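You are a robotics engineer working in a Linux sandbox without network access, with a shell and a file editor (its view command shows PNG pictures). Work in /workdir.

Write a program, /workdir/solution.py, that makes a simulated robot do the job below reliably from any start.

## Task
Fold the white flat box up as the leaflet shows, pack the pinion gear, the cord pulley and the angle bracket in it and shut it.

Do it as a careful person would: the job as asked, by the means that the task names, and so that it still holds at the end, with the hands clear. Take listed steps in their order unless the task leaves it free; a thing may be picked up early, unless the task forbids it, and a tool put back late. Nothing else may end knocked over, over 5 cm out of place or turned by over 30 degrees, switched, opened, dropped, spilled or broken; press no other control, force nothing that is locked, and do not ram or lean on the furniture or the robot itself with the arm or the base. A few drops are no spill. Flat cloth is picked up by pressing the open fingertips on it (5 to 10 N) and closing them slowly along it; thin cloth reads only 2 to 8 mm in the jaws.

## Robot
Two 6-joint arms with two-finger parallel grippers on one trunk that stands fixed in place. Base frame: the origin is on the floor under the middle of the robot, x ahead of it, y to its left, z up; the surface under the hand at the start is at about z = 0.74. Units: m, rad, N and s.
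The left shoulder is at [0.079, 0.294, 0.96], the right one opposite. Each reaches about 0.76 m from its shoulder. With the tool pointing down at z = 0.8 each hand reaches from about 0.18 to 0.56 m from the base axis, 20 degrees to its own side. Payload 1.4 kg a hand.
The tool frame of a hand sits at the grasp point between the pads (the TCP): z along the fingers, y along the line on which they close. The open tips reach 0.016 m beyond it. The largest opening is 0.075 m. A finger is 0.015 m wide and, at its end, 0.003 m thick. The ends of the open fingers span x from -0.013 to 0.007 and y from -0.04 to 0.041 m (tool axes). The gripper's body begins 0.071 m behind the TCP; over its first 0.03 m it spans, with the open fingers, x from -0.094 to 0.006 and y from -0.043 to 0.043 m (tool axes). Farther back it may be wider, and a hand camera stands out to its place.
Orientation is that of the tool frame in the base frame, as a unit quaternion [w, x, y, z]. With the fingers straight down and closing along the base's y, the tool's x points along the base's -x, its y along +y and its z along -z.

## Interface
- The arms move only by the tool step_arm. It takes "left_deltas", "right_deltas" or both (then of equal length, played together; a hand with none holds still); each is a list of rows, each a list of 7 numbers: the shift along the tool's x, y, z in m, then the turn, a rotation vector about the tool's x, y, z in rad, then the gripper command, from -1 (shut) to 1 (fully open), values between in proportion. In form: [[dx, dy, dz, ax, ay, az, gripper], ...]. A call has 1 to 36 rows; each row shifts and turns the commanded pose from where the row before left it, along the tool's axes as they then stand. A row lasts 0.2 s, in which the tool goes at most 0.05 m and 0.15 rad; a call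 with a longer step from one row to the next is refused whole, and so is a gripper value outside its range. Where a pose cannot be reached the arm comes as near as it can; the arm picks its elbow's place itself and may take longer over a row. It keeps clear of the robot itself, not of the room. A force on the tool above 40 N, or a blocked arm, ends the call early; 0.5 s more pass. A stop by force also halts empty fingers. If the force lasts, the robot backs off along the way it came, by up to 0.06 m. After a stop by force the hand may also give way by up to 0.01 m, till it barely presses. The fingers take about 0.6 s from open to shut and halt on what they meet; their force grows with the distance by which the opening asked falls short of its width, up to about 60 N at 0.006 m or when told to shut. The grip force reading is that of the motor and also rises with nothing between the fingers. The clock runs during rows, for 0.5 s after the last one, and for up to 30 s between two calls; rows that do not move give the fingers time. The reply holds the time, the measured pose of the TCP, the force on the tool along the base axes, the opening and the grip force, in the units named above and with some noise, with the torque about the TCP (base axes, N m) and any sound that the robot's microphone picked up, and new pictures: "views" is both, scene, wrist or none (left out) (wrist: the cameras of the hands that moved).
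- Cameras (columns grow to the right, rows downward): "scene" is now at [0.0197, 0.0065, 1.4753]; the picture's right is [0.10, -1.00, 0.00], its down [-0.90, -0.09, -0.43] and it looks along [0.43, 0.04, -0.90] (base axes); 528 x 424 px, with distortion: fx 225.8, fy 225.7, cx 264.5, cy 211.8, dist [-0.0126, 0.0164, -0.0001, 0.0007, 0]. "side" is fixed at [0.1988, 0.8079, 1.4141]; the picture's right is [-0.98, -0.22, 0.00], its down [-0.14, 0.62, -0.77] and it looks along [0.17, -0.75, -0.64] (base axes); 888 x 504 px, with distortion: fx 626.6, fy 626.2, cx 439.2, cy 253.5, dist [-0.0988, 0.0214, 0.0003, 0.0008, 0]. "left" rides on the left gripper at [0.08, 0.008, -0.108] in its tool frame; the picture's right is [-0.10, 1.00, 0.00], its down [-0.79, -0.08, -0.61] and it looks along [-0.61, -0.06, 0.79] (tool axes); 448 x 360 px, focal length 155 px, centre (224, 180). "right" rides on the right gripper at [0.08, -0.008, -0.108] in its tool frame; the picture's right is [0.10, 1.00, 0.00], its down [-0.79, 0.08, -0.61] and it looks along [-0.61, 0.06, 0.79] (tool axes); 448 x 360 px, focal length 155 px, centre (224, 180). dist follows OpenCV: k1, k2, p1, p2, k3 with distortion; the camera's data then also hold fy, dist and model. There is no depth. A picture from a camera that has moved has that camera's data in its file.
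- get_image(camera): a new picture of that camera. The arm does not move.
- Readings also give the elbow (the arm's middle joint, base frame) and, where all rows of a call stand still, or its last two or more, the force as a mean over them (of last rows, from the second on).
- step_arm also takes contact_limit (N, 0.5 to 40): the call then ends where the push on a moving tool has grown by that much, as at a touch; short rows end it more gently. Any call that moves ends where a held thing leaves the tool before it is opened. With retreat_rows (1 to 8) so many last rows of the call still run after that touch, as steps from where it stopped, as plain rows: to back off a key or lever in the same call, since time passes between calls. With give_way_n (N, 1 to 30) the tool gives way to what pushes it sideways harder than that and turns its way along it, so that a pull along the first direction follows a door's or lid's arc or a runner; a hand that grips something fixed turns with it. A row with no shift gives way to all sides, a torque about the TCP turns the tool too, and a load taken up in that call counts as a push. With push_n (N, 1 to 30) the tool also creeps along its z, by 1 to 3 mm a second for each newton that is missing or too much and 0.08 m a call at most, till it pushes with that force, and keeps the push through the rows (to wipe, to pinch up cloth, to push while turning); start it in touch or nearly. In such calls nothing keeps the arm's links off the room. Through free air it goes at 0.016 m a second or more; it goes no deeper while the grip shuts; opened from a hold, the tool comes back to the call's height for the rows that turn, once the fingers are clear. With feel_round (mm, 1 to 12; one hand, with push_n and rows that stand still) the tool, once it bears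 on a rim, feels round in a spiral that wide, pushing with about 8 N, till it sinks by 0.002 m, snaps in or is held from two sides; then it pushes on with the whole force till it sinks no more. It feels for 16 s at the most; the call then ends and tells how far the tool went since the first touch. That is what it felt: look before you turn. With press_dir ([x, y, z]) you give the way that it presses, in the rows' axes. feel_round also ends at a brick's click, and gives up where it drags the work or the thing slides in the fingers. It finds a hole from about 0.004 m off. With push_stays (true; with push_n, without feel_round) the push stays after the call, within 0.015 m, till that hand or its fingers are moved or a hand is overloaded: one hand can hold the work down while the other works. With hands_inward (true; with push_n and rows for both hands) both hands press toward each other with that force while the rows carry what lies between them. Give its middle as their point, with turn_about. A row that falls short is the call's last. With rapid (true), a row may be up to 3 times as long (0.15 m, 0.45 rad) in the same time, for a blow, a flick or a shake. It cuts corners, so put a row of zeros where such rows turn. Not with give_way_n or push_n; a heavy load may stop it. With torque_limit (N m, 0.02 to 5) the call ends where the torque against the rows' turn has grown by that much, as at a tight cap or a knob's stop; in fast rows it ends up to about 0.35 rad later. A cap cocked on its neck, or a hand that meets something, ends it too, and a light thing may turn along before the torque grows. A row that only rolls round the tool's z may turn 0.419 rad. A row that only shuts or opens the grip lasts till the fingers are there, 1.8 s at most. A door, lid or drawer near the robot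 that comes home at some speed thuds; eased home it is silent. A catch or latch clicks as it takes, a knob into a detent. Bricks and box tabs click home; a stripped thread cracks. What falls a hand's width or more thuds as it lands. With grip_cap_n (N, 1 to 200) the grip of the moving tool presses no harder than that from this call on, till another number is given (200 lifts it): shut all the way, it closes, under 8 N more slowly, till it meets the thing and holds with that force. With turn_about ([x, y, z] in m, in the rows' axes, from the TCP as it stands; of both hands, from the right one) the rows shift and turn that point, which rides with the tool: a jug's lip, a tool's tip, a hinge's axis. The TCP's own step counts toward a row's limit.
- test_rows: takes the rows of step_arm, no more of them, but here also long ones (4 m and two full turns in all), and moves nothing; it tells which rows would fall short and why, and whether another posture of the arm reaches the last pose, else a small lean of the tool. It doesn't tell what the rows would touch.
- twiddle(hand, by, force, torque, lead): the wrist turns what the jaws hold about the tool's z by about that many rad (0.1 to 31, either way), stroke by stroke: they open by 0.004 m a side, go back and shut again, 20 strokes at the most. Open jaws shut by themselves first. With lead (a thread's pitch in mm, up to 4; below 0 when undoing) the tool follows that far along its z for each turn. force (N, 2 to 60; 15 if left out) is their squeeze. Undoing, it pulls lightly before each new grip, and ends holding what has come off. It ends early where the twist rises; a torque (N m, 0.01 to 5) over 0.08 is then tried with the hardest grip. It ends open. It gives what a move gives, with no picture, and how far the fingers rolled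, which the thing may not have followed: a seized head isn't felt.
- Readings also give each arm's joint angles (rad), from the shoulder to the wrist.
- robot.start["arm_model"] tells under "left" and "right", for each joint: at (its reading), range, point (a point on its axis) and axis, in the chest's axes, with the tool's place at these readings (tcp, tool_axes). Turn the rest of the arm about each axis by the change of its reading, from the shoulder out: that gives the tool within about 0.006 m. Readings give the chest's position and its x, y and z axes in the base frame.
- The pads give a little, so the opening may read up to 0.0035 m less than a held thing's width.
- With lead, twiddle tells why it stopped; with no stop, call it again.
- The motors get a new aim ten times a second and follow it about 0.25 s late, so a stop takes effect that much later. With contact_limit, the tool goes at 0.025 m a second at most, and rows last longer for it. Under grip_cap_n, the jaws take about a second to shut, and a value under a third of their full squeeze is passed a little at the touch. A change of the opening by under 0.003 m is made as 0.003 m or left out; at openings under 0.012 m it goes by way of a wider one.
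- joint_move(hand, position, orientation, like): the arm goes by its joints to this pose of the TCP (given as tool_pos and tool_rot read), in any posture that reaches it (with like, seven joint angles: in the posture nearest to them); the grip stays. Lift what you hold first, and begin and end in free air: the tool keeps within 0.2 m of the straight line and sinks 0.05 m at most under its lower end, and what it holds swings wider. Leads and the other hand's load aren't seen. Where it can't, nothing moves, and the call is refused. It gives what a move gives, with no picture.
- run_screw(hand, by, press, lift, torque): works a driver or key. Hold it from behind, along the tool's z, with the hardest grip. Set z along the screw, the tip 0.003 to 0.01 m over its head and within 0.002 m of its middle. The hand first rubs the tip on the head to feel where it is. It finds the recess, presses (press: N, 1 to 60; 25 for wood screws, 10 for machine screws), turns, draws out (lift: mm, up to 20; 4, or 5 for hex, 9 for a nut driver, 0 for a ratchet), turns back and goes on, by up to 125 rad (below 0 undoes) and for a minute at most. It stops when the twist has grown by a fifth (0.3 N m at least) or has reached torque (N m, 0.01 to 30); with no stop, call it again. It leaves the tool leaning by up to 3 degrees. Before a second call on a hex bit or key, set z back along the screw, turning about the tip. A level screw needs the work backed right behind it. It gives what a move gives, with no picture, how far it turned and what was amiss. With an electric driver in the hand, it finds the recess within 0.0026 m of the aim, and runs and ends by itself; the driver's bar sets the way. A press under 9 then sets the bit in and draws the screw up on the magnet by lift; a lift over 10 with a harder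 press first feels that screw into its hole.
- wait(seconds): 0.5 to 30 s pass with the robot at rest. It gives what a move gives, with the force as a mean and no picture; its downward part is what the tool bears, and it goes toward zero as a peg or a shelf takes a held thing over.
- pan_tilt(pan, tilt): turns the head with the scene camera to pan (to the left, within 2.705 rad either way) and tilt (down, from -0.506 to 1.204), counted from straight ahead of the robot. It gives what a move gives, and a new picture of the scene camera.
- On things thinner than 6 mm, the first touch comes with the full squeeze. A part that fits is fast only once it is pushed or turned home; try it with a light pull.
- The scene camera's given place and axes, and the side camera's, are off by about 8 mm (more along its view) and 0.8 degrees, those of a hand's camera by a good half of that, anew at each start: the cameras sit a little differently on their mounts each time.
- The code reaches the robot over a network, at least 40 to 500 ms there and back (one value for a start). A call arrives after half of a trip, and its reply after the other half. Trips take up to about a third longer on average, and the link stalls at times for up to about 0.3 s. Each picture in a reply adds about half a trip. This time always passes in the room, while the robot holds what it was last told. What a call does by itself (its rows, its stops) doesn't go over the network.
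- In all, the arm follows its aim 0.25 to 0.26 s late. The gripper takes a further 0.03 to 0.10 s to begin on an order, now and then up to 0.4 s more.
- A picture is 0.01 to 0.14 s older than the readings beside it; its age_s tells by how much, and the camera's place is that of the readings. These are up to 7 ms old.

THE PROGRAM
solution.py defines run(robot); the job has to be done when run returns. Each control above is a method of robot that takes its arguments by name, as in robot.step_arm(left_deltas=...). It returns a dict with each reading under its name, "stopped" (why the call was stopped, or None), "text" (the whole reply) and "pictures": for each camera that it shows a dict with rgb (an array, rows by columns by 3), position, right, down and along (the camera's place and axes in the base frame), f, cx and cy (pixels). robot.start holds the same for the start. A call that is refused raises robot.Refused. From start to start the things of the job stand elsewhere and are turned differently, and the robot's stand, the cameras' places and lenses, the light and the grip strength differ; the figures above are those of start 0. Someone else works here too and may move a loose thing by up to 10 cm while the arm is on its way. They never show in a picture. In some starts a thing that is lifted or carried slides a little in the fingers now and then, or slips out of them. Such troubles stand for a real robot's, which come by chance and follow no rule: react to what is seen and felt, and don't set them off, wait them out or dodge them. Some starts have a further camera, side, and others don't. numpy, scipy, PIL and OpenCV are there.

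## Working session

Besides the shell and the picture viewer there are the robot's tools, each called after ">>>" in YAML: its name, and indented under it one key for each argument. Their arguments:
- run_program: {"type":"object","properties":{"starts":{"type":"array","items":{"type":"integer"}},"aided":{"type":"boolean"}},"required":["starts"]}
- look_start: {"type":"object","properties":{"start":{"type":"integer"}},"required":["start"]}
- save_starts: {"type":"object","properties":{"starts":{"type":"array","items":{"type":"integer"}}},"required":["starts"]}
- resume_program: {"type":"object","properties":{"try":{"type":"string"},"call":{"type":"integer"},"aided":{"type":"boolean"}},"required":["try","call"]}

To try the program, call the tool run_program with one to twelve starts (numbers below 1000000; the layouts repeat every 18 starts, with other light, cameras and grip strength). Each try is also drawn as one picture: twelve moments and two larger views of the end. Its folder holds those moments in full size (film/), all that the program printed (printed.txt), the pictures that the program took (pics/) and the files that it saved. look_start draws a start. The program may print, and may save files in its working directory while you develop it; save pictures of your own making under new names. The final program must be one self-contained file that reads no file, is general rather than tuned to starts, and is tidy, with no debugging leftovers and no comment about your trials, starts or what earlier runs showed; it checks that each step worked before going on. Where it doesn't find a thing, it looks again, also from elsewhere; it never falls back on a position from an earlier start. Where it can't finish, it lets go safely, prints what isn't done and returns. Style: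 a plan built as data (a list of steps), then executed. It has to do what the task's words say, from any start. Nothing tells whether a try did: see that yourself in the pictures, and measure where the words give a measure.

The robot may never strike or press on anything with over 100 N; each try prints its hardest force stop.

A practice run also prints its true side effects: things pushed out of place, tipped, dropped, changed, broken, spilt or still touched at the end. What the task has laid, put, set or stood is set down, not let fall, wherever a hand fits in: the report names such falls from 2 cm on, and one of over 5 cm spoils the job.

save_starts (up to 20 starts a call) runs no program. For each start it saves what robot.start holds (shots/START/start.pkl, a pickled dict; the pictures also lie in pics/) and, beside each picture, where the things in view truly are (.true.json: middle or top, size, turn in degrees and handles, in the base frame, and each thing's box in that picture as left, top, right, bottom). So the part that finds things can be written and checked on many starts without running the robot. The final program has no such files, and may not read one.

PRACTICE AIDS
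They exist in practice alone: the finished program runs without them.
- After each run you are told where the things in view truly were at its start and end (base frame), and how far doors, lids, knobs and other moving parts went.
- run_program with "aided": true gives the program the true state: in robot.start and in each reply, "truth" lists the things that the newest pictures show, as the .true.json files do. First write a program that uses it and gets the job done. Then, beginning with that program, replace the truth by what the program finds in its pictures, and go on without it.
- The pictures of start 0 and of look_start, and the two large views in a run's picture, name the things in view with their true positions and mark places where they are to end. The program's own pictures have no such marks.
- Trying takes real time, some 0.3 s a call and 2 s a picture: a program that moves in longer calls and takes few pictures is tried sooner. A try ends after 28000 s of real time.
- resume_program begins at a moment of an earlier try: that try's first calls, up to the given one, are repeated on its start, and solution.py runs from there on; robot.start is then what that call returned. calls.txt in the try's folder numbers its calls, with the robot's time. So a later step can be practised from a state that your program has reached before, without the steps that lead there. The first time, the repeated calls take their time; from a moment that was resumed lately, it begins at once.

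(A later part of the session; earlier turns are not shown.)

```bash
cd /workdir; cat src/a_geo.py src/b_box.py src/c_arm.py
```

```text
"""Folds a flat mailer box, packs three printed parts in it and shuts it.

PLAN, at the end of the file, lists the steps. A Kalman filter follows the box, its
hinge angles and the errors of the arms and cameras through the pictures.

Box frame: the origin is the middle of the base, u runs to the right, v toward the lid,
z up. Lengths in this frame are in mm and angles in degrees; the robot's are in m and rad.
"""
import copy
import math
import re
from collections import namedtuple
from dataclasses import dataclass, field, replace

import cv2
import numpy as np
from scipy.spatial import ConvexHull
from scipy.spatial.transform import Rotation

MM = 1e-3
TABLE = 0.74
UP = np.array([0.0, 0.0, 1.0])
HANDS = ('left', 'right')
OTHER = {'left': 'right', 'right': 'left'}
SIGN = {'left': -1, 'right': 1}
norm = np.linalg.norm


class Trouble(Exception):
    """A step did not work."""


# ---------------------------------------------------------------- geometry

def sin(degrees):
    return math.sin(math.radians(degrees))


def cos(degrees):
    return math.cos(math.radians(degrees))


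def wrap(degrees):
    return (degrees + 180) % 360 - 180


def cross(a, b):
    a, b = np.asarray(a).T, np.asarray(b).T
    return np.array([a[1] * b[2] - a[2] * b[1], a[2] * b[0] - a[0] * b[2], a[0] * b[1] - a[1] * b[0]]).T


def dot(a, b):
    return (a * b).sum(-1)


def unit(vectors):
    return vectors / (norm(vectors, axis=-1, keepdims=True) + 1e-12)


def rotation(vector):
    return cv2.Rodrigues(np.array(vector, float))[0]


def rotation_vector(matrix):
    skew = np.array([matrix[2, 1] - matrix[1, 2], matrix[0, 2] - matrix[2, 0], matrix[1, 0] - matrix[0, 1]]) / 2
    sine, cosine = math.sqrt(skew @ skew), (matrix.trace() - 1) / 2
    if cosine < -0.9:
        return Rotation.from_matrix(matrix).as_rotvec()
    return skew * (math.atan2(sine, cosine) / sine if sine > 1e-9 else 1)


def about_x(degrees):
    return rotation([math.radians(degrees), 0, 0])


def about_y(degrees):
    return rotation([0, math.radians(degrees), 0])


def about_z(degrees):
    return rotation([0, 0, math.radians(degrees)])


def squared_up(columns):
    return Rotation.from_matrix(np.array(columns, float).T).as_matrix()


def block(xs, ys, zs):
    return [(x, y, z) for x in xs for y in ys for z in zs]


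def box_frame(pose):
    """Origin and axes of the box frame for a pose (x, y, yaw)."""
    return np.array([pose[0], pose[1], TABLE]), about_z(pose[2])


@dataclass
class Camera:
    """A camera with OpenCV's lens model; the columns of axes are right, down and along."""
    lens: dict
    position: np.ndarray
    axes: np.ndarray

    def depth(self, points):
        return (points - self.position) @ self.axes[:, 2]

    def project(self, points):
        local = (np.asarray(points) - self.position) @ self.axes
        depth = np.maximum(local[..., 2], 0.005)
        x, y = local[..., 0] / depth, local[..., 1] / depth
        k1, k2, p1, p2, k3 = self.lens.get('dist', np.zeros(5))
        r2 = np.minimum(x * x + y * y, 3)
        swell = 1 + r2 * (k1 + r2 * (k2 + r2 * k3))
        x, y = (x * swell + 2 * p1 * x * y + p2 * (r2 + 2 * x * x),
                y * swell + 2 * p2 * x * y + p1 * (r2 + 2 * y * y))
        focus = self.lens['f']
        return np.stack([focus * x + self.lens['cx'], self.lens.get('fy', focus) * y + self.lens['cy']], -1)

    def on_level(self, pixels, height):
        """Where the rays through pixels meet a level plane; far away for rays that do not."""
        focus = self.lens['f']
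        inner = np.array([[focus, 0, self.lens['cx']], [0, self.lens.get('fy', focus), self.lens['cy']], [0, 0, 1]])
        flat = cv2.undistortPoints(np.array(pixels, float).reshape(-1, 1, 2), inner,
                                   np.array(self.lens.get('dist', np.zeros(5)), float))[:, 0]
        return self.through(self.position + np.c_[flat, np.ones(len(flat))] @ self.axes.T, height)

    def through(self, points, height):
        rays = points - self.position
        return self.position + rays * (height - self.position[2]) / np.minimum(rays[..., 2:], -1e-4)

    def nudged(self, change):
        return Camera(self.lens, self.position + change[:3], rotation(change[3:6]) @ self.axes)


# ---------------------------------------------------------------- the box

HALF_CARD = 1.4
Panel = namedtuple('Panel', 'parent hinge outward corners')


def cut_pattern():
    """The blank's panels, each with the one it hangs on, a point of its hinge and its outline."""
    def whole(half):
        return half + [(-u, v) for u, v in half[::-1]]

    tabbed = [(30, -140), (31, -143), (64, -143), (65, -140), (81, -140), (83.5, -106.5)]
    panels = {
        'base': Panel(None, (0, 0), (0, 0), whole([(86.5, -62.5), (86.5, 62.5)])),
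        'front wall': Panel('base', (0, -62.5), (0, -1), whole([(87, -100), (87, -62.5)])),
        'wall top': Panel('front wall', (0, -100), (0, -1), whole([(83.5, -106.5), (83.5, -100)])),
        'inner wall': Panel('wall top', (0, -106.5), (0, -1), whole(tabbed)),
        'back wall': Panel('base', (0, 62.5), (0, 1), whole([(87, 62.5), (87, 100)])),
        'lid': Panel('back wall', (0, 100), (0, 1), whole([(83, 100), (83, 216)])),
        'lid flap': Panel('lid', (0, 216), (0, 1), whole([(78, 216), (66, 244.5)]))}
    side = [(86.5, -59.5), (124, -59.5), (124, 59.5), (86.5, 59.5)]
    ear = [(90, 59.5), (121.5, 59.5), (121.5, 86), (112, 105), (90, 105)]
    wing = [(82, 107), (95, 113.5), (104.5, 125.5), (111, 139), (111, 197.5), (82, 208)]
    for half, k in SIGN.items():
        panels[f'{half} side'] = Panel('base', (86.5 * k, 0), (k, 0), [(k * u, v) for u, v in side][::k])
        panels[f'{half} lid wing'] = Panel('lid', (82 * k, 0), (k, 0), [(k * u, v) for u, v in wing][::k])
        for end, j in (('back', 1), ('front', -1)):
            corners = [(k * u, j * v) for u, v in ear][::k * j]
            panels[f'{half} {end} ear'] = Panel(f'{half} side', (0, 59.5 * j), (0, j), corners)
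    return panels


PANELS = cut_pattern()
NAMES = list(PANELS)
HINGES = NAMES[1:]


def hinge_axis(name):
    du, dv = PANELS[name].outward
    return np.array([dv, -du, 0.0])


def fold(name, angles):
    """Turn and shift that take a panel's points on the flat blank to the box frame."""
    panel = PANELS[name]
    if panel.parent is None:
        return np.eye(3), HALF_CARD * UP
    turn, shift = fold(panel.parent, angles)
    bend = rotation(math.radians(angles.get(name, 0)) * hinge_axis(name))
    hinge = np.array([*panel.hinge, 0.0])
    return turn @ bend, shift + turn @ (hinge - bend @ hinge)


def lineage(name):
    return [name] + lineage(PANELS[name].parent) if name else []


class Blank:
    """The flat blank as a map of its panels, 2 cells a mm, and as points along their edges."""

    def __init__(self):
        self.cells = np.zeros((1040, 1040), np.uint8)
        points, outward, owner = [], [], []
        for i, panel in enumerate(PANELS.values()):
            corners = np.array(panel.corners, float)
            cv2.fillPoly(self.cells, [np.int32(corners * 2 + 520)], i + 1)
            for a, b in zip(corners, np.roll(corners, -1, 0)):
                along, count = unit(b - a), int((norm(b - a) - 3) / 4)
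                for k in range(count):
                    points.append([*((a + b) / 2 + along * 4 * (k - (count - 1) / 2)), 0])
                    outward.append([along[1], -along[0], 0])
                    owner.append(i)
        self.points, self.outward, self.owner = np.array(points), np.array(outward), np.array(owner)
        beyond = self.panel_at(self.points + 1.5 * self.outward)
        self.carries = np.array([[hinge in lineage(name) for hinge in HINGES] for name in NAMES])
        self.creased = np.array([j >= 0 and (PANELS[NAMES[i]].parent == NAMES[j] or PANELS[NAMES[j]].parent == NAMES[i])
                                 for i, j in zip(self.owner, beyond)])

    def panel_at(self, flat):
        cell = np.clip(flat[..., :2] * 2 + 520.5, 0, 1039).astype(int)
        return self.cells[cell[..., 1], cell[..., 0]].astype(int) - 1


BLANK = Blank()


class Shape:
    """The box as it lies in the room, for a pose and its hinge angles."""

    def __init__(self, pose, angles):
        self.origin, axes = box_frame(pose)
        folds = [fold(name, angles) for name in NAMES]
        self.turn = np.array([axes @ turn for turn, _ in folds])
        self.shift = np.array([self.origin + axes @ shift * MM for _, shift in folds])

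    def outlines(self):
        return [np.array(panel.corners) * MM @ turn[:, :2].T + shift
                for panel, turn, shift in zip(PANELS.values(), self.turn, self.shift)]

    def edges(self):
        """The edge points, with their outward directions and their panels' normals."""
        turn = self.turn[BLANK.owner]
        points = np.einsum('nij,nj->ni', turn, BLANK.points * MM) + self.shift[BLANK.owner]
        return points, np.einsum('nij,nj->ni', turn, BLANK.outward), turn[:, :, 2]

    def first_hit(self, eye, points):
        """How far behind each point the ray from the eye first meets card; inf where it does not."""
        rays = points - eye
        start = np.einsum('pi,pij->pj', eye - self.shift, self.turn)[:, None]
        way = rays @ self.turn
        share = -start[..., 2] / np.where(abs(way[..., 2]) < 1e-9, 1e-9, way[..., 2])
        met = BLANK.panel_at((start + share[..., None] * way) / MM) == np.arange(len(NAMES))[:, None]
        return (np.where(met & (share > 0), share, np.inf).min(0) - 1) * norm(rays, axis=1)

    def in_slot(self, points):
        u, v, _ = ((points - self.origin) @ self.turn[0] / MM).T
        return (abs(abs(u) - 47.5) < 21) & (abs(v + 54.8) < 5)

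    def rates(self, points, owner, directions):
        """How far points move along directions per unit of x, y, yaw and each hinge angle."""
        turn, shift = self.turn[1:], self.shift[1:]
        axes = np.array([t @ hinge_axis(name) for t, name in zip(turn, HINGES)])
        pivots = shift + np.array([t[:, :2] @ PANELS[name].hinge for t, name in zip(turn, HINGES)]) * MM
        bends = cross(points, directions) @ axes.T - directions @ cross(axes, pivots).T
        yaw = cross(points - self.origin, directions)[:, 2]
        return np.c_[directions[:, :2], np.radians(yaw), np.radians(bends) * BLANK.carries[owner]]


# ---------------------------------------------------------------- the arms

OPEN = 0.075
TIP = np.array([0, 0, 0.0165])
JOINTS = [0, 1, 3, 4, 5, 6]
STIFFNESS = np.array([80, 80, 80, 10, 10, 10.0])
FRICTION = np.radians([0.25, 0.95, 0.65, 0.55, 0.55, 0.45])
SAG = np.radians([0, 0.07, 0.1, 0.8, 1.0, 0])
GIVE = 0.55 * SAG
MASSES = np.array([1.47, 0.98, 0.47, 0.4, 0.6])
MOUNT = {'left': (np.array([0.08, 0.008, -0.108]), rotation([-0.4975, -0.548, 1.6016])),
         'right': (np.array([0.08, -0.008, -0.108]), rotation([-0.5335, -0.4835, 1.4152]))}
SQUARE = -90


def upright(face=0, lean=0, pitch=0):
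    """Axes of a tool that points down, in the box frame.

    The fingers flare toward +v, turned by face; the hand's top leans along the line
    on which they close by lean, and toward the flare by pitch.
    """
    return about_z(face) @ about_y(lean) @ about_x(-pitch) @ about_z(90) @ np.diag([-1.0, 1, -1])


def pointing(along, flare):
    """Axes of a tool whose fingers point along one direction and flare toward another."""
    z = unit(np.array(along, float))
    x = -unit(flare - z * (z @ flare))
    return np.c_[x, cross(z, x), z]


def hand_pieces(opening):
    """The hand as convex pieces in the tool frame: two fingers, body, motor and camera."""
    pieces, half = [], opening / MM / 2
    for k in (-1, 1):
        sections = ((-4, 2.5, 16.5), (-24, 7, -7), (-90, 24, -45), (-94, 24, -71))
        pieces.append([p for x, thick, z in sections for p in block((x, 6), (k * half, k * (half + thick)), (z,))])
    pieces += [block((-94, 6), (-46, 46), (-101, -68)), block((-76, -12), (-32, 32), (-215, -101)),
               block((72, 98), (-19, 19), (-128, -102))]
    return [np.array(piece) * MM for piece in pieces]


def finger(offset):
    """The spot on the line through the fingertips that lies so many mm along the tool's y."""
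    return TIP + [0, offset * MM, 0]


@dataclass
class Aim:
    """Where a point of the tool is to be, with the tool's axes, its opening and the force to exert.

    spot is that point in tool axes; the force acts at lever from it. A free aim is
    reached by the joints' shortest way, any other in a straight line.
    """
    place: np.ndarray
    axes: np.ndarray
    grip: float = None
    force: np.ndarray = (0, 0, 0)
    spot: np.ndarray = field(default_factory=TIP.copy)
    lever: np.ndarray = (0, 0, 0)
    free: bool = False

    def __post_init__(self):
        for name in ('place', 'force', 'spot', 'lever'):
            setattr(self, name, np.array(getattr(self, name), float))

    def but(self, **changes):
        return replace(self, **changes)

    def moved(self, shift, **changes):
        return replace(self, place=self.place + shift, **changes)

    def eased(self, shift=0):
        return self.moved(shift, force=(0, 0, 0), free=False)

    @property
    def tcp(self):
        return self.place - self.axes @ self.spot

    def clearance(self, points):
        """How far the hand stays from the nearest of some points."""
        local = (points - self.tcp) @ self.axes
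        facets = (ConvexHull(piece).equations for piece in hand_pieces(self.grip))
        return min((local @ planes[:, :3].T + planes[:, 3]).max(1).min(initial=1) for planes in facets)

    def closes_on(self, other):
        """Whether one finger stays put while the other closes in."""
        return self.spot[1] * other.spot[1] > 0 and 0 < other.grip < self.grip

    def toward(self, other, share):
        def mix(a, b):
            return a + (b - a) * share

        start = self
        if not np.allclose(self.spot[::2], other.spot[::2]) or self.spot[1] * other.spot[1] <= 0:
            start = self.but(place=self.tcp + self.axes @ other.spot, spot=other.spot)
        return Aim(mix(start.place, other.place),
                   self.axes @ rotation(rotation_vector(self.axes.T @ other.axes) * share),
                   mix(self.grip, other.grip) if other.grip > 0 else 0, mix(self.force, other.force),
                   mix(start.spot, other.spot), mix(self.lever, other.lever))


class Chain:
    """An arm's six joints as the robot describes them."""

    def __init__(self, model, chest, chest_axes):
        self.zero = np.array(model['at'])[JOINTS]
        self.limits = np.array(model['range'])[JOINTS]
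        self.points = np.array(model['point'])[JOINTS] @ chest_axes.T + chest
        self.axes = unit(np.array(model['axis'])[JOINTS]) @ chest_axes.T
        self.tcp = chest_axes @ model['tcp'] + chest
        self.tool = chest_axes @ squared_up(model['tool_axes'])

    def frames(self, joints):
        """Place and axes of the tool, and a point and the axis of each joint."""
        turn, shift, points, axes = np.eye(3), np.zeros(3), [], []
        for point, axis, angle in zip(self.points, self.axes, joints - self.zero):
            points.append(turn @ point + shift)
            axes.append(turn @ axis)
            turn = turn @ rotation(axis * angle)
            shift = points[-1] - turn @ point
        return turn @ self.tcp + shift, turn @ self.tool, np.array(points), np.array(axes)

    def pose(self, joints):
        return self.frames(joints)[:2]

    def jacobian(self, joints, spot=(0, 0, 0)):
        tcp, tool, points, axes = self.frames(joints)
        return np.vstack([cross(axes, tcp + tool @ spot - points).T, axes.T])

    def reach(self, tcp, tool, joints):
        """Joint angles for a pose, searched from the given ones, and whether they were found."""
        for _ in range(40):
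            place, turn, points, axes = self.frames(joints)
            error = np.r_[tcp - place, 0.2 * rotation_vector(tool @ turn.T)]
            if norm(error) < 1e-5:
                break
            rates = np.vstack([cross(axes, place - points).T, 0.2 * axes.T])
            step = np.linalg.solve(rates.T @ rates + 1e-5 * np.eye(6), rates.T @ error)
            joints = joints + step * min(1, 0.4 / abs(step).max())
        return joints, norm(error) < 1e-3

    def weight(self, joints):
        """The torques that the arm's own weight puts on its joints."""
        tcp, tool, points, axes = self.frames(joints)
        middles = np.vstack([(points[1:4] + points[2:5]) / 2, points[5], tcp + tool @ [-0.044, 0, -0.08]])
        levers = np.array([MASSES[max(j - 1, 0):] @ (middles[max(j - 1, 0):] - points[j]) for j in range(6)])
        return dot(axes, cross(levers, -9.81 * UP))


class Arm:
    """One soft arm: where its tool truly is, and the commands that bring it to an aim.

    errors holds the joints' offsets, the shift and turn of the camera's mount and the
    joints' extra sag under weight; the tracker estimates them.
    """

    def __init__(self, hand, reply):
        self.hand = hand
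        self.chain = Chain(reply['arm_model'][hand], np.array(reply['chest position']), squared_up(reply['chest axes']))
        self.errors = np.zeros(18)
        self.friction = np.c_[FRICTION, np.zeros(6)]
        self.friction_doubt = np.array([np.diag([0.3 * f, 0.4 * f]) ** 2 for f in FRICTION])
        self.read(reply)
        self.restart(OPEN)

    def read(self, reply):
        joints = np.array(reply[f'{self.hand}_joint angles'])[JOINTS]
        rates = self.chain.jacobian(joints)[:3]
        miss = np.array(reply[f'{self.hand}_tool_pos']) - self.chain.pose(joints)[0]
        self.joints = joints + rates.T @ np.linalg.solve(rates @ rates.T + 0.03 * np.eye(3), miss)
        self.width = reply[f'{self.hand}_grip_width']

    def restart(self, grip):
        """Takes the present reading as the command, as the robot does after a stop."""
        self.wanted = self.sent = self.joints
        self.command = self.chain.pose(self.joints)
        self.heading = np.zeros(6)
        tcp, axes = self.chain.pose(self.joints + self.slack(self.joints))
        self.aim = Aim(tcp + axes @ TIP, axes, grip)

    def slack(self, joints):
        return self.errors[:6] + (SAG + self.errors[12:]) * self.chain.weight(joints)

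    def load(self):
        """The joint torques beyond friction."""
        lag = self.sent - self.joints - self.friction[:, 1]
        return STIFFNESS * (lag - np.clip(lag, -self.friction[:, 0], self.friction[:, 0]))

    def true_joints(self):
        return self.joints + self.slack(self.joints) - GIVE * self.load()

    def true_place(self):
        tcp, axes = self.chain.pose(self.true_joints())
        return tcp + axes @ self.aim.spot

    def rates(self, spot):
        """How a point of the tool shifts and turns with each of the errors."""
        joints = self.chain.jacobian(self.true_joints(), spot)
        return np.c_[joints, np.zeros((6, 6)), joints * self.chain.weight(self.joints)]

    def camera(self, lens):
        """The hand's camera, and how it shifts and turns with each of the errors."""
        tcp, axes = self.chain.pose(self.true_joints())
        spot, turn = MOUNT[self.hand]
        spot = spot + self.errors[6:9]
        rates = self.rates(spot)
        rates[:3, 6:9] = rates[3:, 9:12] = axes
        return Camera(lens, tcp + axes @ spot, axes @ rotation(self.errors[9:12]) @ turn), rates

    def solve(self, aim, seed=None):
        """Joint angles for an aim, and how far they stay from the limits (-1: out of reach)."""
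        chain = self.chain
        if seed is None:
            dx, dy, _ = aim.tcp - chain.points[0]
            seed = np.array([math.atan2(dy, dx) * np.sign(chain.axes[0, 2]), 0.6, 1.3, 1.0, 1.57, 0])
            _, tool, _, axes = chain.frames(seed)
            seed[5] = np.clip(np.sign(axes[5] @ tool[:, 2]) * rotation_vector(tool.T @ aim.axes)[2], -2, 2)
        joints, found = chain.reach(aim.tcp, aim.axes, seed + self.slack(seed))
        joints = joints - self.slack(joints - self.errors[:6])
        return joints, min(*(joints - chain.limits[:, 0]), *(chain.limits[:, 1] - joints)) if found else -1

    def reachable(self, aims):
        """The aims up to the first one that is out of reach."""
        joints = self.wanted
        for i, aim in enumerate(aims):
            joints, margin = self.solve(aim, joints)
            if margin < 0.05:
                return aims[:i]
        return aims

    def row(self, joints, aim):
        """The next row of step_arm: leads the joints by their friction and by the force asked."""
        moment = cross(aim.axes @ aim.spot + aim.lever, aim.force)
        torques = self.chain.jacobian(joints).T @ np.r_[aim.force, moment]
        joints = joints + GIVE * torques
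        grip = self.aim.grip if self.aim.closes_on(aim) else aim.grip
        self.heading = np.clip(self.heading + (joints - self.wanted) / math.radians(0.08), -1, 1)
        self.aim, self.wanted = aim, joints
        self.sent = joints + self.heading * self.friction[:, 0] + self.friction[:, 1] + torques / STIFFNESS
        (tcp, axes), (last_tcp, last_axes) = self.chain.pose(self.sent), self.command
        shift, turn = last_axes.T @ (tcp - last_tcp), rotation_vector(last_axes.T @ axes)
        share = min(1, 0.049 / (norm(shift) + 1e-9), 0.147 / (norm(turn) + 1e-9))
        self.command = last_tcp + last_axes @ shift * share, last_axes @ rotation(turn * share)
        return np.r_[shift * share, turn * share, np.clip(2 * grip / OPEN - 1, -1, 1)].tolist()

    def learn_friction(self, before):
        """Refines each joint's friction from where a move through free air came to rest."""
        moved = self.joints - before
        for j, (doubt, friction) in enumerate(zip(self.friction_doubt, self.friction)):
            doubt += np.diag([0.03, 0.1]) * friction[0] ** 2 * min(1, 0.15 + norm(moved))
            lag, rates = self.wanted[j] - self.joints[j], np.array([self.heading[j], 1])
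            if abs(self.heading[j]) < 0.9 or (abs(moved[j]) < 0.001 and lag * self.heading[j] < 0):
                continue
            gain = doubt @ rates / (rates @ doubt @ rates + (0.15 * friction[0]) ** 2)
            friction += gain * lag
            friction[0] = np.clip(friction[0], 0.002, 0.04)
            doubt -= np.outer(gain, rates @ doubt)


class Rig:
    """Moves both arms through lists of aims."""

    def __init__(self, robot):
        self.robot = robot
        self.arms = {hand: Arm(hand, robot.start) for hand in HANDS}
        self.clicks = 0

    def call(self, control, **arguments):
        reply = getattr(self.robot, control)(**arguments)
        self.clicks += sum(line.count('click') for line in reply['text'].splitlines() if line.startswith('heard'))
        for hand, arm in self.arms.items():
            if f'{hand}_joint angles' in reply:
                arm.read(reply)
        return reply

    def wait(self, seconds):
        self.call('wait', seconds=seconds)

    def solved(self, hand, aim, seed):
        joints, margin = self.arms[hand].solve(aim, seed)
        if margin < 0.04:
            raise Trouble(f'the {hand} hand cannot reach {np.round(aim.place, 3)}')
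        return joints

    def rows_needed(self, hand, joints, start, goal, speed, turn):
        if goal.free:
            way = np.linspace(joints, self.solved(hand, goal, None), 7)
            poses = [self.arms[hand].chain.pose(q) for q in way]
            return max(6 * max(norm(p - q) / 0.04, norm(rotation_vector(a.T @ b)) / 0.125)
                       for (p, a), (q, b) in zip(poses, poses[1:]))
        length, angle = norm(goal.tcp - start.tcp), norm(rotation_vector(start.axes.T @ goal.axes))
        push = norm((goal.force - start.force) * [1, 1, 0.4])
        return max(length / speed, angle / turn, push / 1.5, (length + 0.005 * push) / 0.04,
                   (angle + 0.02 * push) / 0.135, (start.grip - goal.grip) / 0.004 * start.closes_on(goal))

    def path(self, ways, speed, turn):
        """For each row, the number of the aim that it leads to and each hand's joint angles and aim."""
        rows = [(0, {hand: (self.arms[hand].wanted, self.arms[hand].aim) for hand in ways})]
        for i in range(max(map(len, ways.values()))):
            starts, goals = rows[-1][1], {}
            for hand, way in ways.items():
                start = starts[hand][1]
                goal = way[i] if i < len(way) and way[i] else start.but(free=False)
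                goals[hand] = goal.but(grip=start.grip) if goal.grip is None else goal
            count = math.ceil(max(1, *(self.rows_needed(hand, *starts[hand], goal, speed, turn) - 1e-6
                                       for hand, goal in goals.items())))
            ends = {hand: self.solved(hand, goal, None) for hand, goal in goals.items() if goal.free}
            for share in np.arange(1, count + 1) / count:
                row = {}
                for hand, (joints, start) in starts.items():
                    aim = start.toward(goals[hand], share)
                    if hand in ends:
                        row[hand] = joints + (ends[hand] - joints) * share, aim
                    else:
                        row[hand] = self.solved(hand, aim, rows[-1][1][hand][0]), aim
                rows.append((i, row))
        return rows[1:]

    def move(self, ways, speed=0.025, turn=0.075, rest=1, touch=False, cap=None):
        """Plays an aim, or a list of aims, for each hand; the hands reach their aims together.

        None holds still for a row. speed and turn are per row, rest is the number of still
        rows at the end, touch tells that a hand bears on something, and cap limits the grip.
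        """
        ways = {hand: way if isinstance(way, list) else [way] for hand, way in ways.items()}
        for _ in range(6):
            rows = self.path(ways, speed, turn)
            ways = self.play(ways, rows + rows[-1:] * rest, touch, cap)
            if not ways:
                return
        raise Trouble('the arms were stopped again and again')

    def work(self, ways, **options):
        self.move(ways, touch=True, **options)

    def play(self, ways, rows, touch, cap):
        """Sends rows; returns what is left of the ways if card slipping from the jaws ends them early."""
        for first in range(0, len(rows), 36):
            part, before = rows[first:first + 36], {hand: self.arms[hand].joints for hand in ways}
            arguments = {f'{hand}_deltas': [self.arms[hand].row(*row[hand]) for _, row in part] for hand in ways}
            reply = self.call('step_arm', **arguments, **({'grip_cap_n': cap} if cap else {}))
            if reply['stopped']:
                number = re.search(r'stopped in row (\d+)', reply['text'])
                index, row = part[min(int(number[1]), len(part)) - 1 if number else 0]
                aims = {hand: row[hand][1] if hand in row else arm.aim for hand, arm in self.arms.items()}
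                for hand, arm in self.arms.items():
                    arm.restart(aims[hand].grip)
                if 'left the tool' not in reply['text']:
                    raise Trouble(f"an arm was stopped: {reply['stopped']}")
                return {hand: [aim] + ways.get(hand, [])[index:] for hand, aim in aims.items()
                        if hand in ways or aim.force.any()}
            if 'out of reach' in reply['text']:
                self.anchor(ways)
                raise Trouble('an arm fell short of its aim')
            for hand in ways:
                if not touch and not self.arms[hand].aim.force.any():
                    self.arms[hand].learn_friction(before[hand])
        return None

    def anchor(self, hands):
        """Sets the robot's command to where the arms are, after rows that it did not follow."""
        for hand in hands:
            arm = self.arms[hand]
            joints = arm.joints
            tcp, axes = arm.chain.pose(joints)
            try:
                self.call('joint_move', hand=hand, position=tcp.tolist(), like=np.insert(joints, 2, 0).tolist(),
                          orientation=np.roll(Rotation.from_matrix(axes).as_quat(), 1).tolist())
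            except self.robot.Refused:
                pass
            arm.joints = joints
            arm.restart(arm.aim.grip)

    def shut_jaws(self, hand, cap):
        arm = self.arms[hand]
        arm.aim = arm.aim.but(grip=0)
        self.call('step_arm', grip_cap_n=cap, **{f'{hand}_deltas': [[0.0] * 6 + [-1.0]] * 2})
        return arm.width
```

```bash
cd /workdir; cat src/d_eye.py src/e_parts.py
```

```text
# ---------------------------------------------------------------- seeing the box

WORK_AREA = np.array([[0.24, -0.45], [0.60, 0.45]])
Edges = namedtuple('Edges', 'rates offsets weights expected owner')


def pick_up(image, pixels):
    """An image's values at sub-pixel places, given as rows by columns by 2."""
    return cv2.remap(image, np.float32(pixels - 0.5), None, cv2.INTER_LINEAR, borderMode=cv2.BORDER_CONSTANT)


def table_grid(xs, ys, cell):
    x, y = np.meshgrid(np.arange(*xs, cell), np.arange(*ys, cell), indexing='ij')
    return np.stack([x, y, np.full_like(x, TABLE)], -1)


def robot_mask(camera, size, rig):
    """1 where neither arm can be in the picture."""
    mask = np.ones(size, np.float32)
    for arm in rig.arms.values():
        tcp, axes, joints, _ = arm.chain.frames(arm.true_joints())
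        pieces = [piece @ axes.T + tcp for piece in hand_pieces(arm.width)]
        if norm(camera.position - tcp) < 0.15:
            pieces = pieces[:4]
        else:
            cube = np.array(block(*[(-0.035, 0.035)] * 3))
            pieces += [np.vstack([a + cube, b + cube]) for a, b in zip(joints, joints[1:])]
        for piece in pieces:
            piece = piece[camera.depth(piece) > 0.02]
            if len(piece) > 2:
                cv2.fillConvexPoly(mask, cv2.convexHull(np.int32(camera.project(piece))), 0)
    return cv2.erode(mask, np.ones((5, 5)), borderValue=0)


class View:
    """A picture, prepared for telling card from wood.

    pallor is the blue that is left once the wood's share of the red is taken off: it is
    near zero on wood and on cut edges, lit or not, and well above zero on the card's faces.
    """

    def __init__(self, rgb, camera, rig):
        self.rgb, self.camera = np.float32(rgb), camera
        self.free = robot_mask(camera, rgb.shape[:2], rig)
        red, _, blue = cv2.split(self.rgb)
        spots = table_grid(*WORK_AREA.T, 0.01)
        reds, blues, free = pick_up(cv2.merge([red, blue, self.free]), camera.project(spots)).T
        wood = (free > 0.9) & (camera.depth(spots).T > 0.03) & (reds > 60) & (blues < 0.7 * reds)
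        self.wood = np.median(blues[wood] / reds[wood]) if wood.sum() > 30 else 0.45
        pallor = (blue - self.wood * red) / (1 - self.wood)
        self.layers = cv2.merge([cv2.GaussianBlur(pallor, (0, 0), 0.5), cv2.GaussianBlur(red, (0, 0), 0.5), self.free])

    def cardness(self):
        """1 on what is coloured like card, -1 on wood, 0 on the rest."""
        pallor, red, free = cv2.split(self.layers)
        share = pallor / np.maximum(red, 1)
        return free * np.where(share < 0.35, -1.0 * (red > 50), 1.0 * (share < 1.4) * (pallor > 75))


def visible_edges(shape, camera, view):
    """The edge points that a picture should show, as a border against wood or as a dark line."""
    points, outward, normal = shape.edges()
    eye = camera.position
    sight = unit(points - eye)
    across = cross(sight, cross(normal, outward))
    spread = norm(across, axis=1)
    across = unit(across) * np.where(dot(across, outward) < 0, -1, 1)[:, None]
    pixels = camera.project(points)
    keep = (camera.depth(points) > 0.04) & (spread > 0.25) & (pick_up(view.free, pixels[None])[0] > 0.9)
    points, outward, normal, sight, across, pixels, spread, owner, creased = (
        a[keep] for a in (points, outward, normal, sight, across, pixels, spread, BLANK.owner, BLANK.creased))
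    step = camera.project(points + MM * across) - pixels
    scale = norm(step, axis=1)
    face = np.where(creased, HALF_CARD, -HALF_CARD * dot(normal, across) * np.sign(dot(normal, sight)))
    probes = [points + (k * (abs(face) + gap / scale) * MM)[:, None] * across for k, gap in ((0, 0), (-1, 2), (1, 1), (1, 4))]
    here, inside, *outside = shape.first_hit(eye, np.vstack(probes)).reshape(4, -1)
    outside = np.minimum(*outside)
    ground = camera.through(points, TABLE)[:, :2]
    on_wood = np.isinf(outside) & (abs(ground - WORK_AREA.mean(0)) < np.ptp(WORK_AREA, axis=0) / 2 + 0.03).all(1)
    shown = (here > -0.003) & np.isfinite(inside)
    border = shown & on_wood
    line = shown & ~on_wood & ~creased & (outside > 0.008) & (face * scale < -0.3)
    keep = border | line
    points = points + (face * border * MM)[:, None] * across
    weight = np.minimum(1, 4 * scale * spread / 3) * np.where(creased, 0.5, 1)
    return [a[keep] for a in (points, across, step / scale[:, None], scale, border, weight, owner)]


def edge_offsets(view, pixels, directions, border, reach):
    """How far along each direction the nearest good edge of the expected kind lies; nan for none."""
    along = np.arange(-math.ceil(reach.max()) - 3.5, math.ceil(reach.max()) + 3.6, 0.5)
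    pallor, red, free = cv2.split(pick_up(view.layers, pixels[:, None] + along[:, None] * directions[:, None]))

    def at(layer, shift):
        return layer[:, 7 + shift:layer.shape[1] - 7 + shift]

    inner, outer = at(pallor, -4), at(pallor, 4)
    fall = at(pallor, -1) - at(pallor, 1)
    is_border = ((inner > 0.5 * at(red, -4)) & (inner < 1.5 * at(red, -4)) & (inner > 35)
                 & (outer < 0.55 * inner) & (at(pallor, 6) < 0.5 * at(red, 6)) & (fall > 0.13 * inner))
    banks = np.minimum(np.maximum(at(pallor, -3), at(pallor, -6)), np.maximum(at(pallor, 3), at(pallor, 6)))
    floor = (at(pallor, -1) + at(pallor, 0) + at(pallor, 1)) / 3
    is_line = (banks > 35) & (floor < 0.75 * banks)
    signal = np.where(border[:, None], fall, -floor)
    before, peak, after = signal[:, :-2], signal[:, 1:-1], signal[:, 2:]
    good = (np.where(border[:, None], is_border, is_line) & (at(free, -5) * at(free, 5) > 0.9))[:, 1:-1]
    offsets = along[8:-8] + 0.25 * (before - after) / np.minimum(before - 2 * peak + after, -1e-6)
    offsets[~(good & (peak >= before) & (peak > after)) | (abs(offsets) > reach[:, None])] = np.inf
    nearest = offsets[np.arange(len(offsets)), abs(offsets).argmin(1)]
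    return np.where(np.isinf(nearest), np.nan, nearest)


def fingertip(rgb, guess):
    """The pixel of an open finger's very end, or None."""
    left, top = int(guess[0]) - 16, int(guess[1]) - 14
    patch = cv2.resize(np.float32(rgb[top:top + 36, left:left + 32].max(2)), None, fx=4, fy=4,
                       interpolation=cv2.INTER_CUBIC)
    dark, ground = np.percentile(patch[-24:], 15), np.median(patch[:16])
    for _ in range(2):
        labels = cv2.connectedComponents(np.uint8(patch < (dark + ground) / 2))[1]
        if not labels[-1].any() or ground < dark + 30:
            return None
        rows, columns = np.nonzero(labels == np.bincount(labels[-1][labels[-1] > 0]).argmax())
        end, columns = rows.min(), columns[rows < rows.min() + 8]
        if end < 12 or np.ptp(columns) > 28:
            return None
        middle = int(columns.mean())
        ground = np.median(patch[end - 12:end - 6, max(0, middle - 8):middle + 8])
    return np.array([left + (columns.mean() + 0.5) / 4, top + end / 4])


class Tracker:
    """A Kalman filter over the box's pose and angles and the errors of the arms and cameras.

    The last seven values belong to one picture alone: a small shift and turn of its
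    camera, and how far its blur moves the borders outward.
    """
    SLOTS = {'left': slice(0, 18), 'right': slice(18, 36), 'scene': slice(36, 42)}
    POSE, BOX, PICTURE = slice(42, 45), slice(42, 59), slice(59, 66)
    ARM_DOUBT = np.r_[[0.02, 0.035, 0.035], [0.045] * 3, [0.006, 0.004, 0.007], [0.01] * 3, np.radians([0.01, 0.04, 0.05, 0.3, 0.5, 0.01])]

    def __init__(self, rig):
        self.rig = rig
        self.state = np.zeros(66)
        self.doubt = np.diag(np.r_[self.ARM_DOUBT, self.ARM_DOUBT, [0.008] * 3, [0.012] * 3,
                                   0.03, 0.03, 5, [0.2] * len(HINGES), [1] * 7] ** 2)
        for hand in HANDS:
            self.trust_readings(hand)

    def trust_readings(self, hand):
        """A hand may be turned by degrees from its reading, but its tips are off by millimetres only."""
        arm = self.rig.arms[hand]
        joints, _ = arm.solve(Aim([0.33, -0.17 * SIGN[hand], TABLE], about_z(SQUARE) @ upright()))
        rates = arm.chain.jacobian(joints)[:3]
        rates, miss = np.c_[rates, np.zeros((3, 6)), rates * arm.chain.weight(joints)], -rates @ arm.slack(joints)
        self.measure(self.SLOTS[hand], rates, miss, 0.004)

    @property
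    def pose(self):
        return self.state[self.POSE].copy()

    @staticmethod
    def slot(hinge):
        return Tracker.POSE.stop + HINGES.index(hinge)

    def angle(self, hinge):
        return self.state[self.slot(hinge)]

    def spread(self, hinge):
        return math.sqrt(self.doubt[self.slot(hinge), self.slot(hinge)])

    def shape(self, state=None):
        values = (self.state if state is None else state)[self.BOX]
        return Shape(values[:3], dict(zip(HINGES, values[3:])))

    def forget(self, slots, values, spreads):
        self.state[slots], self.doubt[slots, :], self.doubt[:, slots] = values, 0, 0
        self.doubt[slots, slots] = np.square(spreads)

    def expect(self, angles, spread):
        """Hinges have been worked, and should now stand at about these angles."""
        self.forget([self.slot(hinge) for hinge in angles], list(angles.values()), spread)

    def expect_at(self, pose, spread=0.008):
        self.forget(np.r_[self.POSE], pose, [spread, spread, 500 * spread])

    def loosen(self, shift):
        """The box may have slid by about this much, and its folds may have given a little."""
        slots = np.r_[self.POSE]
        self.doubt[slots, slots] += np.square([shift, shift, 400 * shift])
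        slots = [self.slot(hinge) for hinge in HINGES if abs(self.angle(hinge)) > 4 and self.spread(hinge) < 4]
        self.doubt[slots, slots] += (400 * shift) ** 2

    def adopt(self, state, doubt):
        self.state, self.doubt = state, (doubt + doubt.T) / 2
        for hand, arm in self.rig.arms.items():
            (tcp, axes) = arm.chain.pose(arm.wanted + arm.slack(arm.wanted))
            arm.errors = state[self.SLOTS[hand]].copy()
            new_tcp, new_axes = arm.chain.pose(arm.wanted + arm.slack(arm.wanted))
            shift = new_tcp - tcp + (new_axes - axes) @ arm.aim.spot
            arm.aim = arm.aim.moved(shift, axes=new_axes @ axes.T @ arm.aim.axes)

    def measure(self, slots, rates, misses, noise):
        full = np.zeros((len(misses), len(self.state)))
        full[:, slots] = rates
        gain = self.doubt @ full.T @ np.linalg.inv(full @ self.doubt @ full.T + noise ** 2 * np.eye(len(misses)))
        self.adopt(self.state + gain @ misses, self.doubt - gain @ full @ self.doubt)

    def feel(self, hand, height):
        """A fingertip bears on something of this height; returns whether it is about there."""
        arm = self.rig.arms[hand]
        miss = TABLE + height - arm.true_place()[2]
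        if abs(miss) < 0.007:
            self.drift(hand)
            self.measure(self.SLOTS[hand], arm.rates(arm.aim.spot)[2:3], [miss], 0.0006)
        return abs(miss) < 0.007

    def drift(self, hand):
        """Leaves room for those errors of an arm that change with its posture."""
        slots = np.r_[self.SLOTS[hand]][:6]
        self.doubt[slots, slots] += np.radians([0.02, 0.04, 0.04, 0.08, 0.08, 0.05]) ** 2

    def sight_fingertips(self, hand, view):
        """Ties a hand's camera to its open fingertips."""
        def seen_from(errors):
            spot, turn = MOUNT[hand]
            return Camera(view.camera.lens, spot + errors[6:9], rotation(errors[9:12]) @ turn).project(tips).ravel()

        tips, errors = np.array([[5, -39.1, 16.5], [5, 39.1, 16.5]]) * MM, self.rig.arms[hand].errors
        guess = seen_from(errors)
        rates = np.array([seen_from(errors + step) - guess for step in 1e-5 * np.eye(18)]).T / 1e-5
        found = [fingertip(view.rgb, pixel) for pixel in guess.reshape(2, 2)]
        if all(pixel is not None for pixel in found):
            misses, slots = np.ravel(found) - guess, self.SLOTS[hand]
            if misses @ np.linalg.solve(rates @ self.doubt[slots, slots] @ rates.T + 0.4 * np.eye(4), misses) < 25:
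                self.measure(slots, rates, misses, 0.45)

    def camera(self, name, picture):
        lens = {key: picture[key] for key in ('f', 'fy', 'cx', 'cy', 'dist') if key in picture}
        if name in HANDS:
            return self.rig.arms[name].camera(lens)
        given = Camera(lens, np.array(picture['position']), squared_up([picture[k] for k in ('right', 'down', 'along')]))
        return given.nudged(self.state[self.SLOTS[name]]), np.eye(6)

    def view(self, name):
        picture = self.rig.call('get_image', camera=name)['pictures'][name]
        return View(picture['rgb'], self.camera(name, picture)[0], self.rig), picture

    def follow(self, name, view, picture, rough=False, needed=0.55):
        """Fits the box to a picture; returns False, and learns nothing, if it is not there.

        A rough fit is for a box that may not lie quite flat, and is trusted less.
        """
        strain = 6 if rough else 1
        if name in HANDS:
            self.drift(name)
            strain += norm(self.rig.arms[name].load()[3:]) / 0.4
        wobble = [0.0006 * strain] * 3 + [0.003 * strain] * 3 if name in HANDS else [0.0005 * strain] * 6
        self.forget(np.r_[self.PICTURE], 0, wobble + [0.25])
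        fit = Fit(self, name, view, *self.camera(name, picture))
        state, doubt = fit.best([hinge for hinge in HINGES if self.spread(hinge) > 9])
        self.agreement = fit.agreement(state)
        if self.agreement[0] < 15 or self.agreement[0] < needed * self.agreement[1]:
            return False
        view.camera = fit.camera_for(state)
        self.adopt(state, doubt)
        return True

    def candidates(self, view, yaws, near, radius):
        """The likeliest poses of the box within a radius of a place, from a top view of the table."""
        cell, half = 0.004, 75
        ground = table_grid(*((c - radius - half * cell, c + radius + half * cell) for c in near), cell)
        seen = pick_up(np.float32(view.cardness()), view.camera.project(ground))
        state, found = self.state.copy(), []
        for yaw in yaws:
            state[self.POSE] = *near, yaw
            stencil = np.zeros((2 * half + 1, 2 * half + 1), np.uint8)
            for outline in self.shape(state).outlines():
                shadow = (view.camera.through(outline, TABLE)[:, :2] - near) / cell + half
                cv2.fillPoly(stencil, [np.int32(shadow[:, ::-1] * 8)], 1, shift=3)
            stencil = 3.0 * stencil - 2.0 * cv2.dilate(stencil, np.ones((11, 11)))
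            scores = cv2.matchTemplate(seen, np.float32(stencil), cv2.TM_CCORR)
            i, j = np.unravel_index(scores.argmax(), scores.shape)
            found.append((scores[i, j], *ground[i + half, j + half, :2], yaw))
        poses = []
        for _, *pose in sorted(found, reverse=True):
            if all(abs(wrap(pose[2] - other[2])) > 15 for other in poses):
                poses.append(pose)
        return poses[:4]

    def locate(self, name, view, picture, yaws, near, radius):
        """Looks for the box afresh; returns whether it was found."""
        known, best, most = (self.state.copy(), self.doubt.copy()), None, 0
        for pose in self.candidates(view, yaws, np.array(near), radius):
            self.expect_at(pose)
            if self.follow(name, copy.copy(view), picture, needed=0.7) and self.agreement[0] > most:
                best, most = (self.state, self.doubt), self.agreement[0]
            self.adopt(known[0].copy(), known[1])
        self.adopt(*(best or known))
        return best is not None


class Fit:
    """The fit of the tracker's state to the card's edges in one picture."""

    def __init__(self, tracker, name, view, camera, camera_rates):
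        self.tracker, self.view, self.camera = tracker, view, camera
        self.prior, self.doubt = tracker.state.copy(), tracker.doubt
        self.knowledge = np.linalg.inv(self.doubt)
        self.camera_rates = np.zeros((6, len(self.prior)))
        self.camera_rates[:, tracker.SLOTS[name]] = camera_rates
        self.camera_rates[:, -7:-1] = np.eye(6)
        self.noise = 1.0 if name in HANDS else 0.6

    def camera_for(self, state):
        return self.camera.nudged(self.camera_rates @ (state - self.prior))

    def edges(self, state, reach):
        """The edges found within reach (px) of where a state puts them, and how they move with it."""
        shape, camera = self.tracker.shape(state), self.camera_for(state)
        points, across, directions, scale, border, weights, owner = visible_edges(shape, camera, self.view)
        if not len(points):
            return Edges(np.zeros((0, len(state))), *np.zeros((4, 0)))
        rates = -np.c_[across, cross(points - camera.position, across)] @ self.camera_rates
        rates[:, Tracker.BOX] = shape.rates(points, owner, across)
        rates *= (scale / MM)[:, None]
        rates[:, -1] = border
        reach = np.minimum(reach, 1.5 + 3 * np.sqrt(dot(rates @ self.doubt, rates)))
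        pixels = camera.project(points) + state[-1] * border[:, None] * directions
        offsets = edge_offsets(self.view, pixels, directions, border, reach)
        found = points + across * (np.nan_to_num(offsets) / scale * MM)[:, None]
        offsets[~border & shape.in_slot(camera.through(found, TABLE + 0.002))] = np.nan
        return Edges(rates, offsets, weights, border, owner)

    def settle(self, state, reaches):
        """Moves a state onto the edges, looking less and less far for them."""
        for reach in reaches:
            edges = self.edges(state, reach)
            found = np.isfinite(edges.offsets)
            rates, offsets, step = edges.rates[found], edges.offsets[found], np.zeros(len(state))
            for tolerance in np.maximum(0.6 * self.noise, reach / np.array([2, 4, 6, 8])):
                weights = edges.weights[found] / (1 + ((offsets - rates @ step) / tolerance) ** 2)
                weights /= max(self.noise, reach / 5) ** 2
                knowledge = self.knowledge + rates.T @ (weights[:, None] * rates)
                step = np.linalg.solve(knowledge, rates.T @ (weights * offsets) + self.knowledge @ (self.prior - state))
            state = state + step
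        return state, np.linalg.inv(knowledge)

    def agreement(self, state):
        """How much of the expected border is found, and how much is expected."""
        edges = self.edges(state, 1.5)
        return (edges.weights * edges.expected) @ np.isfinite(edges.offsets), edges.weights @ edges.expected

    def score(self, state, reach=1.5):
        edges = self.edges(state, reach)
        support = np.nan_to_num(1.4 - 0.5 * (edges.offsets / reach) ** 2) - 0.4
        return edges.weights @ support - (state - self.prior) @ self.knowledge @ (state - self.prior) / 2

    def best(self, unsure):
        """The best state and its doubt; the unsure hinges are tried through their whole range."""
        state, _ = self.settle(self.prior, (24, 12, 6, 3))
        for hinge in unsure:
            slot = self.tracker.slot(hinge)
            span = min(2.5 * self.tracker.spread(hinge), 110)
            trials = np.tile(state, (2 * int(span / 5) + 2, 1))
            trials[1:, slot] = self.prior[slot] + 5 * np.arange(-int(span / 5), int(span / 5) + 1)
            state, _ = self.settle(max(trials, key=lambda trial: self.score(trial, 3)), (4,))
        return self.settle(state, (3, 2))


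# ---------------------------------------------------------------- seeing the parts

Part = namedtuple('Part', 'coloured pieces width is_round')
Sighting = namedtuple('Sighting', 'x y yaw match')


def disc(radius, height):
    return [(radius * cos(a), radius * sin(a), z) for a in range(0, 360, 20) for z in (0, height)]


PARTS = {
    'pinion gear': Part(lambda r, g, b: (r > 1.58 * g) & (b < 0.65 * g) & (r > 60),
                        [disc(20, 12), disc(10, 22)], 0.039, True),
    'cord pulley': Part(lambda r, g, b: (b > 1.2 * g) & (r > 1.15 * g) & (b > 35), [disc(19, 20)], 0.037, True),
    'angle bracket': Part(lambda r, g, b: (r < 0.78 * g) & (b < 0.9 * g) & (g > 35),
                          [block((-21, 21), (-14, 14), (0, 4)), block((-21, -17), (-14, 14), (0, 22)),
                           block((-17,), (-2, 2), (4, 20)) + block((15,), (-2, 2), (4,))], 0.0275, False)}


def middle_of(mask):
    moments = cv2.moments(mask, True)
    return np.array([moments['m10'], moments['m01']]) / max(moments['m00'], 1) + 0.5


def fit_part(part, view, patch, corner, zoom):
    """Lays the part's outline over a patch of its colour, trying each way it may be turned."""
    camera = view.camera
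    size = patch.shape[::-1]
    free = cv2.warpAffine(view.free, np.c_[zoom * np.eye(2), -zoom * corner], size) > 0.5
    patch = patch * free

    def below(mask):
        return camera.on_level(corner + middle_of(mask) / zoom, TABLE + 0.01)[0, :2]

    def outline(x, y, yaw):
        origin, axes = box_frame((x, y, yaw))
        canvas = np.zeros_like(patch)
        for piece in part.pieces:
            pixels = (camera.project(np.array(piece) * MM @ axes.T + origin) - corner) * zoom - 0.5
            cv2.fillConvexPoly(canvas, cv2.convexHull(np.int32(pixels * 4)), 1, shift=2)
        return canvas * free

    def tried(yaw):
        place = below(patch)
        for _ in range(2):
            drawn = outline(*place, yaw)
            place = place + (below(patch) - below(drawn)) * drawn.any()
        drawn = outline(*place, yaw)
        return Sighting(*place, yaw, (drawn & patch).sum() / max((drawn | patch).sum(), 1))

    if part.is_round:
        return tried(0)
    rough = max(map(tried, range(-180, 180, 12)), key=lambda seen: seen.match)
    return max(map(tried, rough.yaw + np.arange(-8, 9, 2)), key=lambda seen: seen.match)


def find_part(name, view):
    """Where a picture shows a part on the table or in the box; None if it does not."""
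    part, camera, zoom, best = PARTS[name], view.camera, 3, None
    mask = np.uint8(part.coloured(*cv2.split(view.rgb)) & (view.free > 0))
    _, _, boxes, middles = cv2.connectedComponentsWithStats(cv2.morphologyEx(mask, cv2.MORPH_CLOSE, np.ones((3, 3))))
    for (left, top, wide, high, area), middle in zip(boxes[1:], middles[1:]):
        place = camera.on_level(middle, TABLE + 0.01)[0]
        across = 0.04 * camera.lens['f'] / max(camera.depth(place), 0.01)
        if not (0.1 < place[0] < 0.75 and abs(place[1]) < 0.6 and max(0.12 * across ** 2, 12) < area < 3 * across ** 2):
            continue
        margin = int(across / 2) + 3
        corner = np.maximum([left - margin, top - margin], 0)
        close = view.rgb[corner[1]:top + high + margin, corner[0]:left + wide + margin]
        patch = np.uint8(part.coloured(*cv2.split(cv2.resize(close, None, fx=zoom, fy=zoom))))
        patch = cv2.morphologyEx(patch, cv2.MORPH_OPEN, np.ones((3, 3)))
        if part.is_round and patch.any():
            cv2.fillConvexPoly(patch, cv2.convexHull(cv2.findNonZero(patch)), 1)
        seen = fit_part(part, view, patch, corner, zoom) if patch.any() else None
        if seen and seen.match > (best.match if best else 0.35):
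            best = seen
    return best
```

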